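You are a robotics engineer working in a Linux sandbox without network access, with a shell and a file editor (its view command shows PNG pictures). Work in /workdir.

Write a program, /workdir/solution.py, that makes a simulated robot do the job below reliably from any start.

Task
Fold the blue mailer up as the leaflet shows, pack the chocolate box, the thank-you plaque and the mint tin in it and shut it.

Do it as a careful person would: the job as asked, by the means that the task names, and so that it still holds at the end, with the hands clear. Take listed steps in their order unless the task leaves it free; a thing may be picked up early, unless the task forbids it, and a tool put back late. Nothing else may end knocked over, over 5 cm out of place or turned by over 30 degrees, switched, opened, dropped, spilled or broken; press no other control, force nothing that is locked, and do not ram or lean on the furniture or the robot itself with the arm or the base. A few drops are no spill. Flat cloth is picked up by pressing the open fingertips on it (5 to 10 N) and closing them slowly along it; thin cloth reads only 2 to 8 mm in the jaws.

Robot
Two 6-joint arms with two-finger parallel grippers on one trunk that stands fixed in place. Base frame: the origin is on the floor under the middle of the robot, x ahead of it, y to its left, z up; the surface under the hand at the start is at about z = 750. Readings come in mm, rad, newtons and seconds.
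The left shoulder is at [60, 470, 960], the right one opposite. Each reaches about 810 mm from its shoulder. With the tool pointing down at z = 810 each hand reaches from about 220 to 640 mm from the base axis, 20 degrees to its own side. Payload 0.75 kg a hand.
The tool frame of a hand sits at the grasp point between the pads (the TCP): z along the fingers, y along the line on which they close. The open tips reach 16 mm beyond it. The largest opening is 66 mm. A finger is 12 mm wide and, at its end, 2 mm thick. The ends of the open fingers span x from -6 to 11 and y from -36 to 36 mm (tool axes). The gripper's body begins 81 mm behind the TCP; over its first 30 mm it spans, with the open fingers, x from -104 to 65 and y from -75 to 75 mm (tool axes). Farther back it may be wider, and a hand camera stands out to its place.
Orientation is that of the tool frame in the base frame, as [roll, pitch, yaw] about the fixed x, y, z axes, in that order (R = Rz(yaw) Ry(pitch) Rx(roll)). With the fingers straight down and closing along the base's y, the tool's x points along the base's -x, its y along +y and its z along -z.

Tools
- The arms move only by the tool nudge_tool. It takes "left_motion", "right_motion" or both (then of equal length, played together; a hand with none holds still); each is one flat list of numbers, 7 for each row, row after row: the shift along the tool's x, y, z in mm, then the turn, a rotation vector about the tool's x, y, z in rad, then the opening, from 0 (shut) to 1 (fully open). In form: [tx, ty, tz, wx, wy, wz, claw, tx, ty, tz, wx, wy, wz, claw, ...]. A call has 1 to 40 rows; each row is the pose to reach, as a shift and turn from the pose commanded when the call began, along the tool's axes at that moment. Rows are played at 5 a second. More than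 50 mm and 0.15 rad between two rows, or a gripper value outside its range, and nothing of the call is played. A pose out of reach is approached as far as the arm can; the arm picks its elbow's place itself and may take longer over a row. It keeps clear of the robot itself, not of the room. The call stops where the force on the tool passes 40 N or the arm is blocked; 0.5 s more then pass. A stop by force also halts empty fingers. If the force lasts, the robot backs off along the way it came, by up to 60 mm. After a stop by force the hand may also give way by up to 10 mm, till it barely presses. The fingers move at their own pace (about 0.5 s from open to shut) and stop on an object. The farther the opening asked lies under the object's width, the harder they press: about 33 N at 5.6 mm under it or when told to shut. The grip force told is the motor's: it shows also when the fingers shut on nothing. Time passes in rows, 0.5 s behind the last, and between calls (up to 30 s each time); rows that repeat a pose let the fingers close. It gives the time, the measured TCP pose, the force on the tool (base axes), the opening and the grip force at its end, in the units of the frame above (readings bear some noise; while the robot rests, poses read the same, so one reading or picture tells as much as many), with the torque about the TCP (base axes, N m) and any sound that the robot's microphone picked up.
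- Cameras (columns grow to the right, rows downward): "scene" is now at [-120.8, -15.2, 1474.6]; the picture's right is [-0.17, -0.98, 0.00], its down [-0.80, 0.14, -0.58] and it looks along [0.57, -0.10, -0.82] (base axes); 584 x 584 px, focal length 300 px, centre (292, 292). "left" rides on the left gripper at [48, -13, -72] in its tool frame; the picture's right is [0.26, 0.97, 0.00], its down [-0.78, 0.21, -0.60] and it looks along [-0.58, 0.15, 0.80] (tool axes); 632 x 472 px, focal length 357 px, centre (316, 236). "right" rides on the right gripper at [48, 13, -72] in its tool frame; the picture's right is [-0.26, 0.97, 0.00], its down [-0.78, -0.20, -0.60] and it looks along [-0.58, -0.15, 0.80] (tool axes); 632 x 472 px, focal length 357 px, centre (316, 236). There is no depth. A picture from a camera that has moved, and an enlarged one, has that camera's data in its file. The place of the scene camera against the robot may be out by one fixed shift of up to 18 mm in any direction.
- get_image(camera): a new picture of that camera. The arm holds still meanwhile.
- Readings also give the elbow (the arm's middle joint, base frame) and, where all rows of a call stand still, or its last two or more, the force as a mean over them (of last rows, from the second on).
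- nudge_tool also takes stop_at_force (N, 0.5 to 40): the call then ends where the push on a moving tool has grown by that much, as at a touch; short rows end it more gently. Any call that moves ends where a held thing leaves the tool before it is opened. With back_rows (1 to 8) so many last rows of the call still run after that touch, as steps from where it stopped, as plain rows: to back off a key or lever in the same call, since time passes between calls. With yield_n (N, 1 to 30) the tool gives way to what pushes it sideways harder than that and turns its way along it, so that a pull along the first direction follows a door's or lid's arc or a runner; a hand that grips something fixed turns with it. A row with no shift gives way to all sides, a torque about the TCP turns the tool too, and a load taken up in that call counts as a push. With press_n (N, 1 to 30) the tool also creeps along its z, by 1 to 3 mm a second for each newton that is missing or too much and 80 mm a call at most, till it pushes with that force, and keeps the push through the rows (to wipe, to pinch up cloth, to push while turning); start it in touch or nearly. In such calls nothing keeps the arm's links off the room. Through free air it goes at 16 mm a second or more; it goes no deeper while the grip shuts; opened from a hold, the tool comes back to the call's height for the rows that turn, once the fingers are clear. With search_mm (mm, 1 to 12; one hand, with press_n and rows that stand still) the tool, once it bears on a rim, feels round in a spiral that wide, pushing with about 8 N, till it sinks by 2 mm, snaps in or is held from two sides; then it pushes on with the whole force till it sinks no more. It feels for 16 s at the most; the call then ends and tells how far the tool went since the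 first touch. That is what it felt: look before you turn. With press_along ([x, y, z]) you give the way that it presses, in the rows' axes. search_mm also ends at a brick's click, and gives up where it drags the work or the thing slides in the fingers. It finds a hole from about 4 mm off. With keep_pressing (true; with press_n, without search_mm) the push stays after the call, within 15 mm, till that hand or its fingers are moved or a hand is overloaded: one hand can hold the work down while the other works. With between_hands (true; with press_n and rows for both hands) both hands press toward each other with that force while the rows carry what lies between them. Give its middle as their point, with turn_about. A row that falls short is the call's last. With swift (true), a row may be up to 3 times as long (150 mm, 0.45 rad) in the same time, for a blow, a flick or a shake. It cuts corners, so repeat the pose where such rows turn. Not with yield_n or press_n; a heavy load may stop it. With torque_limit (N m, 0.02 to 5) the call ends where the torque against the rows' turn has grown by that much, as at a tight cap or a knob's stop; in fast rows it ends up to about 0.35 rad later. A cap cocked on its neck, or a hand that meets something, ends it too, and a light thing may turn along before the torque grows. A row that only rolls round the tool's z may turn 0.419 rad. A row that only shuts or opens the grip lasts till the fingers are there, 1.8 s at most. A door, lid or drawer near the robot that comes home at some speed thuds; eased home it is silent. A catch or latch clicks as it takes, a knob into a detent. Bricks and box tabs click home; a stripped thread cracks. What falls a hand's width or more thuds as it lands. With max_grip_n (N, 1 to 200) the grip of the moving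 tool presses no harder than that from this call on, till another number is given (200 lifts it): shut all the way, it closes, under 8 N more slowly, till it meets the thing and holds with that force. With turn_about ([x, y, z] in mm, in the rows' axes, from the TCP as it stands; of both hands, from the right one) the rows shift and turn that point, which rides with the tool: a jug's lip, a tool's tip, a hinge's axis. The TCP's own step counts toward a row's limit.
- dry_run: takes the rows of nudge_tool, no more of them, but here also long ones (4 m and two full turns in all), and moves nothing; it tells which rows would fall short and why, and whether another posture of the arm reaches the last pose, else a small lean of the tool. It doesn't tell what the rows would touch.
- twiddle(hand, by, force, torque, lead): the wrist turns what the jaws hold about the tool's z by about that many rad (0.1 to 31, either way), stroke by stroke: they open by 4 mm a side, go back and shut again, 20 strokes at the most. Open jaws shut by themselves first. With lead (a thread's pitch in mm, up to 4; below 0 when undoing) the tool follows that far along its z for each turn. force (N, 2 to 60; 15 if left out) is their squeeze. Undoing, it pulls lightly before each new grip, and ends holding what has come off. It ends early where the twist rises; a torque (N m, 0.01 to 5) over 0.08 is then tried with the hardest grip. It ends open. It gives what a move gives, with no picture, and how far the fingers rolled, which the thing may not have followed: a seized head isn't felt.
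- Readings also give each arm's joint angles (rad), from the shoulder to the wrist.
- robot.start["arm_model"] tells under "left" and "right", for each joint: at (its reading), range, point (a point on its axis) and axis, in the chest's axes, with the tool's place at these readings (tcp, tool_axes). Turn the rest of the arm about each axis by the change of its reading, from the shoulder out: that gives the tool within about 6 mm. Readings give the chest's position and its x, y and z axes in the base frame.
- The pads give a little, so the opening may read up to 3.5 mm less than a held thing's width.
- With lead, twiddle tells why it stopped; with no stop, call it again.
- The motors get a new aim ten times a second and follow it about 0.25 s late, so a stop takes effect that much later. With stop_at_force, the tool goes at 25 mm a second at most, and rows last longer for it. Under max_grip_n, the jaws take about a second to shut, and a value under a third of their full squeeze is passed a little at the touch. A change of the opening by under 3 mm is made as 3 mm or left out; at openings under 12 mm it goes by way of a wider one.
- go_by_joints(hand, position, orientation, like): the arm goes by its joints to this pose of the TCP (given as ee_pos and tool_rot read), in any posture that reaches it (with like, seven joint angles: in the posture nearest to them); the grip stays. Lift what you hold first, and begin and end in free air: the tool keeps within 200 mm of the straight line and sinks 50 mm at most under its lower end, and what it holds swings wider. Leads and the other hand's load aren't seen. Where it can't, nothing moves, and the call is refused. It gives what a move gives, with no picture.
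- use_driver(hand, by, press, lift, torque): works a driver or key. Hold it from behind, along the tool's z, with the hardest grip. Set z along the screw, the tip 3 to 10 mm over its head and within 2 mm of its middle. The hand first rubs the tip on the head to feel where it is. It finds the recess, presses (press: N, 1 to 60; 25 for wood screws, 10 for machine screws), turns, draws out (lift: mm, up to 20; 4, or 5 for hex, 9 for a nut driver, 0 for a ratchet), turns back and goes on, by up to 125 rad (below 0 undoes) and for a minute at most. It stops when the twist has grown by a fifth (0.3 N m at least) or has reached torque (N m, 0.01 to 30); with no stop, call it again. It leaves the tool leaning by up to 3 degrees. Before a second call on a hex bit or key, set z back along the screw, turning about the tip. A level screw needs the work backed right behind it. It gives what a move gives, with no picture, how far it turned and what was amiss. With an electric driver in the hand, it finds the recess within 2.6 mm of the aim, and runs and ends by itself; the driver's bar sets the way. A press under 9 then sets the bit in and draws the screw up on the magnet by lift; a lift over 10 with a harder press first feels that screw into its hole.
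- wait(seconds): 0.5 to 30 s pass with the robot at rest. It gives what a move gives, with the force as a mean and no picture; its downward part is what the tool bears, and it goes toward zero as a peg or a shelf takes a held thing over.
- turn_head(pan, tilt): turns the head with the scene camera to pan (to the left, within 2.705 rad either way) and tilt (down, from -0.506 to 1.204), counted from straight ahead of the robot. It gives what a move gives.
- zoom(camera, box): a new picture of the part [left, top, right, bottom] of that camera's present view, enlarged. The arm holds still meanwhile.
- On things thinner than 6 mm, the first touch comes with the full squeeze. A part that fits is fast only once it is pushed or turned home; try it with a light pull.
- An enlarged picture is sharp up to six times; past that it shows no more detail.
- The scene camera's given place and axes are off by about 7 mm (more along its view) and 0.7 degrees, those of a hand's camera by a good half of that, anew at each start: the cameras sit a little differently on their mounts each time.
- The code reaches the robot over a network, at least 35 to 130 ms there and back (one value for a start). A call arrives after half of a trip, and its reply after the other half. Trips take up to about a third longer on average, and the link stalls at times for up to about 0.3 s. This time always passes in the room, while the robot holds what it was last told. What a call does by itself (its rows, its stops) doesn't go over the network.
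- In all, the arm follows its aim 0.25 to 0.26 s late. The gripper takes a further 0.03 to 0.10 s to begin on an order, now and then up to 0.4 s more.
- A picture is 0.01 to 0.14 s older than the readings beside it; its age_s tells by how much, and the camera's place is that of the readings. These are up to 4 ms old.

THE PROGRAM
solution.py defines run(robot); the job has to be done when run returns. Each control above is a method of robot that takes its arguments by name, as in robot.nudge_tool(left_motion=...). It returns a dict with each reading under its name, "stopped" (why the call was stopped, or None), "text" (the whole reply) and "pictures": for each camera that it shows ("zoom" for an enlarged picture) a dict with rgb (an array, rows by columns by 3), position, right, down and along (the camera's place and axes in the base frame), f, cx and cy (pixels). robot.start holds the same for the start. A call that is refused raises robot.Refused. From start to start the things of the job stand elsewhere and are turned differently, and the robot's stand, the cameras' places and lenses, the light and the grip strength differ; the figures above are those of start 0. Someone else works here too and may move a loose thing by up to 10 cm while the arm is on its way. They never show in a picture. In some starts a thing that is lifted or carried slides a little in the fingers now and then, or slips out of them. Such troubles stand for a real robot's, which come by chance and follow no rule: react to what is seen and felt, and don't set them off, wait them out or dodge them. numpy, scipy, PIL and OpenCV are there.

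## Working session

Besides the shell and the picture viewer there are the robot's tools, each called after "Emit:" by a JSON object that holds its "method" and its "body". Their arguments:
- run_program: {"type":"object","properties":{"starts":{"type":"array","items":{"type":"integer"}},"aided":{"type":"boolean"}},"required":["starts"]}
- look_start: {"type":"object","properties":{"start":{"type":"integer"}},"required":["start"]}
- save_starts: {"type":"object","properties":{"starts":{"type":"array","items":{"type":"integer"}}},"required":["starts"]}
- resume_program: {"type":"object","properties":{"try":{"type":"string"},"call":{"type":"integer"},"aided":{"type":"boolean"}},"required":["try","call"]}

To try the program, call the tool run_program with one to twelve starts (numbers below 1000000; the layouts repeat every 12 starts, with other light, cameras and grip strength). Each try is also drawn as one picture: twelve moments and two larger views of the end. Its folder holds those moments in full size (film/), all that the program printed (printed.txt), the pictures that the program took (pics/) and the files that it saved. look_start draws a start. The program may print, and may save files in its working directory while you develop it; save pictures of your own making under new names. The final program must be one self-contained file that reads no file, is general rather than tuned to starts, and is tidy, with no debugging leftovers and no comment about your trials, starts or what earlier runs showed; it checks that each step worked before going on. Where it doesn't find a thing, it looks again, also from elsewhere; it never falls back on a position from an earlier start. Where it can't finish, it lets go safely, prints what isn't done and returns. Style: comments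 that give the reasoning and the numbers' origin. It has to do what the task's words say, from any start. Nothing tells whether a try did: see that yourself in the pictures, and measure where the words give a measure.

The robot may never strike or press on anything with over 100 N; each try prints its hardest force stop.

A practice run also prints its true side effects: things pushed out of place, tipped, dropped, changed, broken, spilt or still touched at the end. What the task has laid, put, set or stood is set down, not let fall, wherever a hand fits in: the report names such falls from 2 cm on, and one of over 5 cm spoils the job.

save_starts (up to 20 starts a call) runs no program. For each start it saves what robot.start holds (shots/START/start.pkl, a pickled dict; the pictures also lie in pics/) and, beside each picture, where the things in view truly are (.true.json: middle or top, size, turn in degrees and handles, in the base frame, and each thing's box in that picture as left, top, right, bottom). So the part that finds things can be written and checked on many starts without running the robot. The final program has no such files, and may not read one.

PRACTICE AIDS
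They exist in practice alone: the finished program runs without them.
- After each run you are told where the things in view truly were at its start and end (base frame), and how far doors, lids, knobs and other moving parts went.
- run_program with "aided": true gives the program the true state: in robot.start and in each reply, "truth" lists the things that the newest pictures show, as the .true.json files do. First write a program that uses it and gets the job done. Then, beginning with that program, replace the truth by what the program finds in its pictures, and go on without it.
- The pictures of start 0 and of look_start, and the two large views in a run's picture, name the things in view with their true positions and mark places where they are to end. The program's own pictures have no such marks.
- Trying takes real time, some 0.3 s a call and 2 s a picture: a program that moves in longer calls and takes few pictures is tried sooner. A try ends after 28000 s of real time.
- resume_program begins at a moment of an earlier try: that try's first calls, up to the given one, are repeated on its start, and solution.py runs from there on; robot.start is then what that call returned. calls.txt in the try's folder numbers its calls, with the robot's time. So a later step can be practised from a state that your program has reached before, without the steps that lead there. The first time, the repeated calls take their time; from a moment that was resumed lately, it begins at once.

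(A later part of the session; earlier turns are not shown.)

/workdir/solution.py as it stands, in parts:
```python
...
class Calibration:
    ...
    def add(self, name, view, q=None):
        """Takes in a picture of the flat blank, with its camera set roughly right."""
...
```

```bash
cd /workdir && cat dev/src/p2.py; sed -n 262,325p dev/src/p4.py
```

```text
# ---------------------------------------------------------------------------------- pictures

class View:
    """A picture, rid of its colour cast by gains, with its camera's place as given and as corrected."""

    def __init__(self, picture, gains=1):
        self.f, self.centre = picture['f'], np.array([picture['cx'], picture['cy']])
        self.given = np.array(picture['position']), np.c_[picture['right'], picture['down'], picture['along']]
        self.eye, self.axes = self.given
        self.covered = np.zeros(picture['rgb'].shape[:2], np.uint8)
        self.rgb = cv2.GaussianBlur((picture['rgb'] * gains).astype(np.float32), (0, 0), 0.7)
        red, blue = self.rgb[..., 0], self.rgb[..., 2]
        self.chroma = blue - red
        # In light or shade the card's (b - r) / (b + r) is about 0.33; table and robot stay under 0.1.
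        self.blue = np.clip((self.chroma / (blue + red + 12) - 0.09) / 0.2, 0, 1)
        # Each pixel votes for card or against it. The black fingers and the box's dark inside abstain.
        self.vote = np.where((self.blue < 0.5) & (self.rgb.max(2) < 45), 0, self.blue - 0.5).astype(np.float32)

    def project(self, points, camera=None):
        eye, axes = camera or (self.eye, self.axes)
        local = (points - eye) @ axes
        return self.centre + self.f * local[..., :2] / np.maximum(local[..., 2:], 1)

    def on_level(self, pixels, z):
        rays = np.c_[(pixels - self.centre) / self.f, np.ones(len(pixels))] @ self.axes.T
        return self.eye + rays * (z - self.eye[2]) / rays[:, 2:]

    def pixels_per_mm(self, point):
        return self.f / ((point - self.eye) @ self.axes[:, 2])

    @staticmethod
    def sample(image, pixels, outside=0.0):
        return ndimage.map_coordinates(image, [pixels[..., 1] - 0.5, pixels[..., 0] - 0.5], order=1, cval=outside)

    def cover(self, balls):
        for centre, radius in balls:
            cv2.circle(self.covered, tuple(int(k) for k in self.project(centre)),
                       int(radius * abs(self.pixels_per_mm(centre))), 1, -1)

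    def unseen(self, points):
        """Which points lie behind the deck or behind an arm."""
        rays = points - self.eye
        hidden = (points + rays * (DECK_Z - points[..., 2:]) / rays[..., 2:])[..., 0] < DECK_X + 6
        hidden &= (points[..., 2] < DECK_Z) & (self.eye[2] > DECK_Z)
        return hidden | (self.sample(self.covered, self.project(points)) > 0)


def shifted(camera, change):
    """A camera moved by change[:3] and turned by change[3:] degrees, both along its own axes."""
    eye, axes = camera
    return eye + axes @ change[:3], axes @ rotmat(np.radians(change[3:]))


class Edges:
    """Where the rims of the panels should show in a view, and where the blue really ends near them.

    A rim shows against the table, or, where it is cut, by the brown flutes of its cut face.
    """

    def __init__(self, view, frames, reach, names=PANELS, against_table=False):
        parts = []
        for name in names:
            (rot, origin), panel = frames[name], PANELS[name]
            lift = MID * np.sign((view.eye - origin) @ rot[:, 2])
            local, count = panel.rim + [0, 0, lift], len(panel.rim)
            parts.append((np.full(count, name, object), local, local @ rot.T + origin, panel.outward @ rot.T,
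                          np.tile(rot[:, 2], (count, 1)), panel.cut))
        owner, local, points, outward, normal, cut = map(np.concatenate, zip(*parts))
        rays = unit(points - view.eye)
        squareness = np.abs((rays * normal).sum(1))
        cut_face = -(rays * outward).sum(1) * CARD
        hidden, backed = view.unseen(points), np.zeros(len(points), bool)
        for name, frame in frames.items():
            depth, gap = self._pierce(view.eye, points, name, frame)
            hidden |= (owner != name) & (gap < 1.5) & (depth < 0.998)
            backed |= (owner != name) & (self._pierce(view.eye, points + 3 * outward, name, frame)[1] < 0.5)
        pixels = view.project(points)
        margin = np.minimum(pixels, np.array(view.blue.shape[::-1]) - pixels).min(1)
        use = ~hidden & (squareness > 0.15) & (margin > 6) & ((points - view.eye) @ view.axes[:, 2] > 20)
        use &= ~backed if against_table else ~backed | (cut & (cut_face > 1.2))
        pixels, points, outward = pixels[use], points[use], outward[use]
        along = unit(view.project(points + np.cross(outward, normal[use])) - pixels)
        across = along[:, ::-1] * [1, -1]
        across *= np.sign(((view.project(points + outward) - pixels) * across).sum(1))[:, None]
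        offset, found = self._search(view, pixels, across, reach, against_table)
        self.expected = owner[use]
        self.owner, self.local, self.points = self.expected[found], local[use][found], points[found]
        self.seen, self.across = (pixels + across * offset[:, None])[found], across[found]
        self.offset, self.view = offset[found], view

    @staticmethod
    def _pierce(eye, points, name, frame):
        """Where the rays to the points meet a panel: as a share of their length, and how far they miss it."""
        rot, origin = frame
        start, rays = (eye - origin) @ rot, (points - eye) @ rot
        steep = np.where(np.abs(rays[:, 2]) < 1e-6, 1e-6, rays[:, 2])
        depth = -start[2] / steep
        slant = np.minimum(MID * np.hypot(rays[:, 0], rays[:, 1]) / np.abs(steep), 30)
        return depth, PANELS[name].outside(start + rays * depth[:, None]) - slant

    @staticmethod
    def _search(view, pixels, across, reach, against_table):
        """The steepest fall of the blue within reach pixels of each point, to a part of a pixel."""
        steps = np.arange(-reach - 5, reach + 5.01, 0.5)
        lines = pixels[:, None] + across[:, None] * steps[None, :, None]
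        blue, chroma = view.sample(view.blue, lines), view.sample(view.chroma, lines)

        def ahead(values, shift):
            return values[:, 10 + shift:len(steps) - 10 + shift]

        good = ahead(blue, -5) - np.minimum(ahead(blue, 3), ahead(blue, 6)) > 0.5
        if against_table:     # the table is redder than the card; the black fingers are not
            red = view.sample(view.rgb[..., 0], lines)
            good &= ahead(red, 10) > np.maximum(1.3 * ahead(red, -5), 30)
        fall = (ahead(chroma, -1) - ahead(chroma, 1)) / (np.abs(ahead(chroma, -5)) + 10)
        merit = np.where(good, fall, 0) * (1 - 0.4 * np.abs(steps[10:-10]) / reach)
        rows, best = np.arange(len(pixels)), merit.argmax(1)
        window = np.clip(best[:, None] + np.arange(-3, 4), 0, fall.shape[1] - 1)
        weight = np.maximum((ahead(chroma, -1) - ahead(chroma, 1))[rows[:, None], window], 1e-3)**2
        return (steps[10:-10][window] * weight).sum(1) / weight.sum(1), merit[rows, best] > 0.08

    def misfit(self, frames=None, camera=None):
        """Pixels by which the found edges miss the rims, for other folds or another camera."""
        points = self.points
        if frames:
            points = points.copy()
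            for name in set(self.owner):
                mine = self.owner == name
                points[mine] = self.local[mine] @ frames[name][0].T + frames[name][1]
        return ((self.view.project(points, camera) - self.seen) * self.across).sum(1)

    def support(self, names=PANELS):
        """How many rim points of these panels were found, and how many should have been."""
        return tuple(sum(name in names for name in owners) for owners in (self.owner, self.expected))


def robust_fit(misfit, spread, scale, start=None):
    """Least squares in which errors well over scale count for little.

    spread is how far each unknown is expected to lie from 0.
    """
    spread = np.array(spread, float)
    x = np.zeros(len(spread)) if start is None else start
    for _ in range(8):
        errors = misfit(x) / scale
        slopes = np.array([(misfit(x + step) / scale - errors) * 1e3 for step in np.diag(spread * 1e-3)])
        weighted = slopes / (1 + errors**2)
        step = np.linalg.solve(weighted @ slopes.T + np.eye(len(x)), -weighted @ errors - x / spread)
        x = x + step * spread
        if np.abs(step).max() < 0.002:
            break
    return x


class Sighting:
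    """Finds the mailer's pose and fold angles in a view from the scene camera."""

    def __init__(self, view, near):
        self.view, self.scale = view, view.pixels_per_mm(placed(near)[1])
        # The votes are counted in cells of about 1.5 mm; what is hidden abstains.
        self.cell = max(1, round(1.5 * self.scale))
        rows, columns = (np.arange(n // self.cell) for n in view.blue.shape)
        pixels = (grid(rows, columns)[:, ::-1] + 0.5) * self.cell
        vote = np.where(view.unseen(view.on_level(pixels, TABLE)), 0, view.sample(view.vote, pixels))
        self.vote = (vote.reshape(len(rows), -1) * (self.cell / self.scale)**2).astype(np.float32)

    def silhouette(self, frames):
        mask = np.zeros(self.vote.shape, np.uint8)
        for name, (rot, origin) in frames.items():
            corners = self.view.project(PANELS[name].outline @ rot.T[:2] + origin) / self.cell - 0.5
            cv2.fillConvexPoly(mask, np.round(16 * corners).astype(np.int32), 1, shift=4)
        return mask

    def score(self, pose, angles, names=PANELS):
        """High where the silhouette covers the blue and no more, and the named panels' rims lie on edges."""
        frames, reach = panel_frames(pose, angles), 2.5 * self.scale
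        edges = Edges(self.view, frames, reach, names)
        return ((self.vote * self.silhouette(frames)).sum() / 15
                + (1.5 - 0.5 * np.abs(edges.offset) / reach).sum() - 0.5 * len(edges.expected))

    def search(self, pose, angles, span, turn):
        """The pose within span mm and turn degrees at which the silhouette fits best."""
        for span, turn in ((span, turn), (span / 4, turn / 4)):
            margin = int(span * self.scale / self.cell) + 1
            vote, best = np.pad(self.vote, margin), []
            for yaw in pose[2] + np.linspace(-turn, turn, 13):
                mask = self.silhouette(panel_frames((*pose[:2], yaw), angles)).astype(np.float32)
                _, score, _, corner = cv2.minMaxLoc(cv2.matchTemplate(vote, mask, cv2.TM_CCORR))
                best.append((score, corner, yaw))
            _, corner, yaw = max(best)
            pixel = self.view.project(placed(pose)[1]) + (np.array(corner) - margin) * self.cell
            pose = np.r_[self.view.on_level(pixel[None], TABLE)[0, :2], yaw]
        return pose

    def scan(self, pose, angles, name, low, high):
        """The best angle for one fold. Where the picture does not tell, it stays as it is."""
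        def best(candidates):
            return max(candidates, key=lambda angle: self.score(pose, {**angles, name: angle}, carried(name))
                       - 0.02 * abs(angle - angles[name]))

        return best(best(np.arange(low, high + 0.1, 3)) + np.array([0, -1, 1, -2, 2]))

    def fit(self, pose, angles, free, reaches=(8, 4, 2.5)):
        """Refines the pose and the free fold angles on the edges within reaches (mm) of the rims."""
        def changed(x):
            return pose + x[:3], {**angles, **{name: angles[name] + d for name, d in zip(free, x[3:])}}

        for reach in reaches:
            edges = Edges(self.view, panel_frames(pose, angles), reach * self.scale)
            pose, angles = changed(robust_fit(lambda x: edges.misfit(panel_frames(*changed(x))),
                                              [20, 20, 10] + [2] * len(free), reach * self.scale / 3))
        return pose, angles

    def measure(self, pose, angles, doubts, within):
        """Score, pose and angles, from a guess that is right within so many mm and the range of each fold in doubt."""
        angles = dict(angles)
        for span, turn in ((within, 48), (12, 4)):
            if span:
                pose, _ = self.fit(self.search(pose, angles, span, turn), angles, [], (8, 4))
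            for name, (low, high) in doubts.items():
                angles[name] = self.scan(pose, angles, name, low, high)
            angles.update(dict.fromkeys(locked(angles), 90.0))
        pose, angles = self.fit(pose, angles, [name for name in angles if name not in locked(angles)
                                               and (abs(angles[name]) > 5 or name in doubts)])
        return self.score(pose, angles), pose, angles

    def agreement(self, pose, angles, reach):
        """The share of the silhouette in view that is blue, and of its rims that show within reach mm."""
        frames = panel_frames(pose, angles)
        vote = self.vote[(self.silhouette(frames) > 0) & (self.vote != 0)]
        found, expected = Edges(self.view, frames, reach * self.scale).support()
        return (vote > 0).sum() / max(len(vote), 1), found / max(expected, 40)


def locked(angles):
    """The folds that are held square: a rolled side with its ears and, once both are rolled, the other walls."""
    rolled = [hand for hand in HANDS if angles[f'{hand} outer wall'] > 80]
    return [name for name in PANELS if name.split()[0] in rolled and 'wing' not in name
            or name in ('front wall', 'back wall') and len(rolled) == 2]


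def carried(name):
    """A panel and those that hang on it."""
    return [name] + [below for child, panel in PANELS.items() if panel.parent == name for below in carried(child)]


def white_balance(view):
    """The gains that make the table grey, which takes out the light's and the camera's cast."""
    spots = grid(np.arange(240, 560, 10), np.arange(-480, 480, 10), [TABLE])
    pixels = view.project(spots[~view.unseen(spots)])
    colours = np.stack([view.sample(view.rgb[..., k], pixels) for k in range(3)], 1)
    colours = colours[(colours[:, 0] > 0.75 * colours[:, 2]) & (colours.sum(1) > 120)]     # neither card nor black
    table = np.median(colours, axis=0) if len(colours) else np.ones(3)
    return table.mean() / table


def thing_outline(view, name):
    """The convex outline, in pixels, of the largest patch of a thing's colour over the table, or None."""
    logs = np.log(view.rgb + 1.3)
    tint = np.stack([logs[..., 0] - logs[..., 1], logs[..., 1] - logs[..., 2]], -1)
    mask = np.linalg.norm(tint - TINTS[name], axis=-1) < 0.45 * np.linalg.norm(TINTS[name])
    # Thin fringes and the flutes' brown go; the gaps that the lettering leaves are closed.
    size = int(5 * abs(view.pixels_per_mm(view.on_level(view.centre[None], TABLE)[0]))) | 1
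    mask = cv2.morphologyEx((mask & (view.rgb.max(2) > 15)).astype(np.uint8), cv2.MORPH_CLOSE, np.ones((3, 3)))
    mask = cv2.morphologyEx(mask, cv2.MORPH_OPEN, cv2.getStructuringElement(cv2.MORPH_ELLIPSE, (size, size)))
    best = None
    for contour in cv2.findContours(mask, cv2.RETR_EXTERNAL, cv2.CHAIN_APPROX_NONE)[0]:
        spot = view.on_level(contour[:, 0].mean(0, keepdims=True), TABLE + 15)[0]
        area = cv2.contourArea(contour) / view.pixels_per_mm(spot)**2
        if 150 < spot[0] < 750 and abs(spot[1]) < 620 and 400 < area < 12000 and (best is None or area > best[0]):
            best = area, cv2.convexHull(contour)[:, 0] + 0.5


def fit_thing(view, name, outline, floor=0):
    """The pose of a thing that lies flat at height floor, and by how many mm its outline misses."""
    size = np.array(THINGS[name], float)
    corners = grid([-0.5, 0.5], [-0.5, 0.5], [0, 1]) * size + [0, 0, floor]
    ways = np.array([rz(a)[:2, 0] for a in range(0, 360, 5)])
    extent = (outline @ ways.T).max(0)
    middle = view.on_level(outline.mean(0, keepdims=True), TABLE + floor + size[2] / 2)[0]
    scale = view.pixels_per_mm(middle)

    def misfit(pose):
        rot, origin = placed(pose)
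        errors = ((view.project(corners @ rot.T + origin) @ ways.T).max(0) - extent) / scale
        return errors - np.clip(errors.mean(), 0, 1 + 1.5 / scale)     # blur takes a little off all round

    guesses = [np.r_[middle[:2], yaw] for yaw in range(0, 180, 30)]
    pose = min((guess + robust_fit(lambda x: misfit(guess + x), [50, 50, 50], 6) for guess in guesses),
               key=lambda pose: misfit(pose).std())
    return pose, np.sqrt(np.mean(misfit(pose)**2))


# ---------------------------------------------------------------------------------- calibration

class Calibration:
    """What is wrong in the readings: for each arm an offset of each joint, a shift of its foot and
    a shift and turn of its camera; for the scene camera a shift and turn."""

    # Expected sizes, from the task's figures: degrees for joints and turns, mm for shifts.
    ARM_SPREAD = [2, 1.5, 1.5, 5, 2, 3] + [6] * 3 + [4] * 3 + [0.5] * 3
    SPREAD = np.array(ARM_SPREAD * 2 + [12] * 3 + [1] * 3, float)

    def __init__(self):
        self.values = np.zeros(len(self.SPREAD))
        self.shots = []     # (camera, view, read joint angles, number of the blank's pose)
        self.poses = []     # where the blank lay
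        self.mounts = {}    # each hand camera's given place and axes in its tool frame

    def arm(self, hand, values=None):
        part = (self.values if values is None else values)[15 * HANDS.index(hand):]
        return np.radians(part[:6]), part[6:9], part[9:15]

    def camera(self, name, view, q=None, values=None):
        values = self.values if values is None else values
        if name == 'scene':
            return shifted(view.given, values[30:36])
        offsets, shift, mount = self.arm(name, values)
        (tcp, rot), (eye, axes) = forward(name, q + offsets), self.mounts[name]
        return shifted((tcp + shift + rot @ eye, rot @ axes), mount)

    def blank_at(self, pose):
        """The pictures that follow show the flat blank near this pose."""
        self.poses.append(np.array(pose, float))

    def add(self, name, view, q=None):
        """Takes in a picture of the flat blank, with its camera set roughly right."""
        if name != 'scene':
            tcp, rot = forward(name, q)
            self.mounts.setdefault(name, ((view.given[0] - tcp) @ rot, rot.T @ view.given[1]))
        view.eye, view.axes = self.camera(name, view, q)
        frames = panel_frames(self.poses[-1], {})
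        if name != 'scene':
            self._aim(view, frames)
        for reach in (24, 12, 6, 3) if name != 'scene' else (8, 4):
            edges = Edges(view, frames, reach, against_table=True)
            camera = view.eye, view.axes
            change = robust_fit(lambda x: edges.misfit(camera=shifted(camera, x)), [10] * 3 + [3] * 3, reach / 4)
            view.eye, view.axes = shifted(camera, change)
        self.shots.append((name, view, q, len(self.poses) - 1))

    @staticmethod
    def _aim(view, frames):
        """Turns a hand camera till blue lies inside the blank's outline and table outside it."""
        inside = np.concatenate([(PANELS[n].rim - 10 * PANELS[n].outward) @ r.T + o for n, (r, o) in frames.items()])
        outside = np.concatenate([(PANELS[n].rim + 14 * PANELS[n].outward) @ r.T + o for n, (r, o) in frames.items()])
        clear = np.min([PANELS[n].outside((outside - o) @ r) for n, (r, o) in frames.items()], axis=0) > 8
        vote = cv2.GaussianBlur(view.vote, (0, 0), 5)

        def score(turn):
            camera = shifted((view.eye, view.axes), np.r_[0, 0, 0, turn])
            return (view.sample(vote, view.project(inside[clear], camera)).sum()
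                    - view.sample(vote, view.project(outside[clear], camera)).sum())

        turns = grid(np.arange(-12, 12.1, 2), np.arange(-12, 12.1, 2), np.arange(-10, 10.1, 2.5))
        view.eye, view.axes = shifted((view.eye, view.axes), np.r_[0, 0, 0, max(turns, key=score)])

    def _fingertips(self, hand, reach):
        """Ties a hand camera to its open fingertips: gives their misfit as a function of the unknowns."""
        views = [view for name, view, _, _ in self.shots if name == hand]
        # The fingers stand still in all of a hand's pictures, dark against whatever passes behind them.
        image, view = np.percentile([view.rgb[..., 2] for view in views], 70, axis=0), views[0]
        camera = shifted(self.mounts[hand], self.arm(hand)[2])
        points, across = [], []
        for side in (1, -1):
            lines = [np.linspace(a, b, 14) * [1, side, 1] for a, b in FINGER_EDGES]
            middle = view.project(np.concatenate(lines), camera).mean(0)
            for line in lines:
                first, last = view.project(line[[0, -1]], camera)
                normal = unit(last - first)[::-1] * [1, -1]
                points.extend(line)
                across.extend([normal * np.sign(normal @ (first - middle))] * len(line))
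        points, across = np.array(points), np.array(across)
        steps, pixels = np.arange(-reach, reach + 0.1, 0.2), view.project(points, camera)
        lines = pixels[:, None] + across[:, None] * steps[None, :, None]
        rise = view.sample(image, lines + across[:, None]) - view.sample(image, lines - across[:, None])
        seen = pixels + across * steps[rise.argmax(1), None]
        return lambda x: ((view.project(points, shifted(self.mounts[hand], self.arm(hand, x)[2])) - seen)
                          * across).sum(1)

    def solve(self):
        """Fits all unknowns to all pictures; gives each camera's share of rim found within 2 pixels."""
        size = len(self.SPREAD)
        for reach, scale in ((3, 20), (12, 4), (5, 1.2), (3, 0.8)):
            found = [Edges(view, panel_frames(self.poses[k], {}), reach, against_table=True)
                     for _, view, _, k in self.shots]
            tips = [self._fingertips(hand, reach + 2) for hand in self.mounts if scale < 10]

            def misfit(x):
                errors = [tip(x) for tip in tips]
                for (name, view, q, k), edges in zip(self.shots, found):
                    # Moving the blank looks the same as moving the camera the other way.
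                    eye, axes = self.camera(name, view, q, x[:size])
                    (rot, origin), (new_rot, new_origin) = placed(self.poses[k]), placed(
                        self.poses[k] + x[size + 3 * k:size + 3 * k + 3])
                    back = rot @ new_rot.T
                    errors.append(edges.misfit(camera=(origin + back @ (eye - new_origin), back @ axes)))
                return np.concatenate(errors)

            spread = np.r_[self.SPREAD, [30, 30, 10] * len(self.poses)]
            x = robust_fit(misfit, spread, scale, np.r_[self.values, np.zeros(len(spread) - size)])
            self.values = x[:size]
            self.poses = list(self.poses + x[size:].reshape(-1, 3))
            for name, view, q, _ in self.shots:
                view.eye, view.axes = self.camera(name, view, q)
        counts = defaultdict(int)
        for name, view, _, k in self.shots:
            counts[name] += np.array(Edges(view, panel_frames(self.poses[k], {}), 2, against_table=True).support())
        return {name: found / max(expected, 1) for name, (found, expected) in counts.items()}
                if arm is not self.holder:
                    arm.free()

    def wing_lifted(self):
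        return max(self.lookout.angles[name] for name in ('right wing', 'back wall', 'base')) > 9

    def lid_opening(self):
        return 180 - self.lookout.angles['back wall'] - self.lookout.angles['lid']

    # -- postures

    def park(self, arm):
        """Lifts a hand to where it hides nothing from the scene camera."""
        frame, self.rig.frame, arm.finger = self.rig.frame, placed(WORLD), 0
        try:
            tip, spot = arm.aim()[0], [300, 430 * arm.side, 235]
            if tip[2] < 130:
                arm.go(Goal([*tip[:2], 130]))
            if np.linalg.norm(tip - spot) > 5:
                arm.swing(spot, DOWN, JAWS)
        finally:
            self.rig.frame = frame

    def park_both(self):
        self.let_go()
        for arm in self.rig.arms:
            self.park(arm)

    def aside(self, arm, rot, opening, flip=False):
        """Takes up a new posture beside the mailer, where the hand has room to turn."""
        spot, arm.finger = [-20, 200 * arm.side, 130], 0
        if arm.aim()[0][2] < 200:
            arm.go(Goal(spot))
        arm.swing(spot, rot, opening, flip)

    def hold_down(self, arm, v, crosswise=False):
        """Pins the base to the table with two spread fingers, and measures the mailer as it then lies.

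        Crosswise the gripper's body stays clear of the lid's flaps; else it leaves the side walls free.
        """
        rot, u = (tool(0, 0, 180), -15) if crosswise else (tool(-90 * arm.side, 0, 180), 0)
        if self.holder is arm and turn_between(arm.aim()[1], rot) < 0.3:
            if abs(arm.aim()[0][1] - v) < 6:
                return
            arm.go(Goal(arm.aim()[0] + 15 * UP, rows=3))
        else:
            self.bring_home()
            self.aside(arm, rot, 20)
            arm.go(Goal([-25, v, 105]))
            self.look_again()
            arm.go(Goal([u - 8, v, 60], rot))     # narrow, and clear of the lid
        self.holder = arm
        self.press_down(arm, (u, v), 18, rot, 56)
        self.lookout.survey()

    def look_again(self):
        """Makes sure that the mailer was not moved while the hands were on their way."""
        pose = self.lookout.pose
        self.lookout.survey()
        if max(apart(pose, self.lookout.pose)) > 6:
            raise Trouble('the mailer was moved meanwhile')

    def let_go(self):
        """Takes the holding hand out of the mailer."""
```

```bash
cd /workdir && cat dev/build.py && cat dev/ed.py && python3 dev/build.py final && wc solution.py && awk 'length>120{print FILENAME":"FNR": "length}' solution.py | wc -l && awk 'length>120{print FNR": "length": "$0}' solution.py; python3 - <<'E'
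import ast,re,collections
src=open('/workdir/solution.py').read()
t=ast.parse(src)
names=set()
for n in ast.walk(t):
    if isinstance(n,(ast.FunctionDef,ast.ClassDef)): names.add(n.name)
    if isinstance(n,ast.Name) and isinstance(n.ctx,ast.Store): names.add(n.id)
    if isinstance(n,ast.Attribute) and isinstance(n.ctx,ast.Store): names.add(n.attr)
    if isinstance(n,ast.arg): names.add(n.arg)
    if isinstance(n,ast.alias): names.add(n.asname or n.name)
loads=collections.Counter()
for n in ast.walk(t):
    if isinstance(n,ast.Name) and isinstance(n.ctx,ast.Load): loads[n.id]+=1
    if isinstance(n,ast.Attribute) and isinstance(n.ctx,ast.Load): loads[n.attr]+=1
print([n for n in names if not loads[n]])
# unused locals
for f in ast.walk(t):
    if isinstance(f,ast.FunctionDef):
        st={n.id for n in ast.walk(f) if isinstance(n,ast.Name) and isinstance(n.ctx,ast.Store)}|{a.arg for a in f.args.args}
        ld={n.id for n in ast.walk(f) if isinstance(n,ast.Name) and isinstance(n.ctx,ast.Load)}
        u=st-ld-{'_'}
        if u: print(f.name,u)
E
```

```text
"""python3 dev/build.py final | [key=value ...] [from=run[/start]:call]  (opts: loud truth peek until extra)"""
import sys,glob,pickle
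src=''.join(open(f).read() for f in sorted(glob.glob('/workdir/dev/src/p*.py')))
if sys.argv[1:]!=['final']:
    opt=dict((a.split('=')+[1])[:2] for a in sys.argv[1:]); state=None; step=None
    if 'from' in opt:
        r,n=opt['from'].split(':'); r,_,k=r.partition('/'); d=glob.glob(f'/workdir/runs/{int(r):03d}_start{k or "*"}')[0]
        S=[e for e in pickle.load(open(d+'/log.pkl','rb')) if e['kind']=='state' and (e['n']==int(n) if n.isdigit() else n in e['step'])]
        state=S[0]['state']; step=S[0]['step']; print(d,S[0]['n'],S[0]['step'])
    src+=f'\nOPT={opt!r}\nSTATE={state!r}\nSTEP={step!r}\n'+open('/workdir/dev/tail.py').read()+(open(opt['extra']).read() if 'extra' in opt else '')
open('/workdir/solution.py','w').write(src); compile(src,'s','exec')
p1,p2,p3,p4=(f'/workdir/dev/src/p{k}.py' for k in (1,2,3,4))
def sub(f,a,b):
    s=open(f).read(); assert s.count(a)==1,(a,s.count(a)); open(f,'w').write(s.replace(a,b))
def cut(f,a,z,b):
    """replace from a up to (not including) z"""
    s=open(f).read(); assert s.count(a)==1,(a,s.count(a)); i=s.index(a); j=s.index(z,i+1); open(f,'w').write(s[:i]+b+s[j:])
 1822 11937 94636 solution.py
20
143: 122:     balls = [((0, s * (opening / 2 + y), z), r) for s in (1, -1) for y, z, r in ((0, 8, 11), (6, -12, 19), (12, -42, 28))]
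746: 123:         return [(middle + shift, radius) for middle, radius in arm_balls(self.hand, self.joints() + offsets, self.width())]
786: 123:         """Goes through goals that press ever harder, while the reading, friction and all, stays well off the 40 N stop."""
917: 122:                                           for number in (*(tcp - arm.sent[0]) @ arm.sent[1], *rotvec(arm.sent[1].T @ rot),
979: 128:         loose = {name: limits for name, limits, fold in (('lid', (-75, 95), 'back wall'), ('tuck flap', (35, 103), 'tuck flap'))
984: 124:             """An inner wall may be hidden, so it stays near its guess. If nothing fits, the lid's parts may be anywhere."""
1022: 124:         """Looks for a thing: from the arm that is over it, close up with the head turned three ways, and from each hand."""
1120: 125:             return [Step(f'raise the {arm.hand} side', past(outer, 22), partial(self.raise_side, arm), look(sprung, lifted)),
1137: 126:                  look({'base': 0, 'back wall': 89, 'lid': -46, 'left back ear': -45, 'right back ear': -45, 'right wing': 10},
1144: 128:             Step('open the lid wide', lambda: self.lid_opening() > 127, self.open_lid, partial(self.inspect_lid, {'lid': -50})),
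1147: 123:             Step('lower the lid', lambda: self.lid_opening() < 102, self.lower_lid, partial(self.inspect_lid, {'lid': 5})),
1149: 133:                  partial(self.inspect_lid, {'lid': 91, 'tuck flap': 88}, {'lid': 50, 'tuck flap': 50}, {'lid': 5, 'tuck flap': 55}))]
1359: 124:         """Lifts a panel that lies flat to the angle top: a fingertip pushes on its cut edge and takes it up by friction."""
1463: 121:             return Goal([end * (HALF_DEPTH - inside), s * v, z], rot, opening, rows, [-end * force[0], -s * force[1], 0])
1473: 128:             (24, 112, 46, (0.5, 1.5)), (26, 95, 56, (0, 2)), (24, 80, 56, (0, 2)), (18, 70, 40, (0, 2)), (12, 68, 26, (0, 1)))])
1524: 126:             arc((0, s * HALF_WIDTH), outward, angle, np.interp(angle, [2, 12, 24, 40, 60, 90], [141, 136, 126, 112, 101, 98]),
1530: 122:         arm.go(at(62, 90, 66, 0, (0, 1), 3), at(110, 102, 62, rows=4), at(170, 102, 55, rows=3), at(215, 102, 52, rows=3))
1540: 123:             arm.go(at(215, 102, 52), at(165, 100, 52, 53), at(100, 98, 52, 53, (1, 0), 4), at(66, 96, 50, None, (2, 1), 3),
1627: 127:         arm.go(at(-22, 137, 0), at(0, 137, 0, 3, (1, 0)), *[at(inside, v, opening, 2, force) for inside, v, opening, force in (
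1716: 132:         arm.go(Goal([-25, s * 185, 30], rz(-90 * s) @ GRASP), Goal([-25, s * 180, 103]), Goal([-25, s * 20, 103]), Goal([2, 0, 96]))
['_', 'OTHER', '__init__']
aside {'self'}
```

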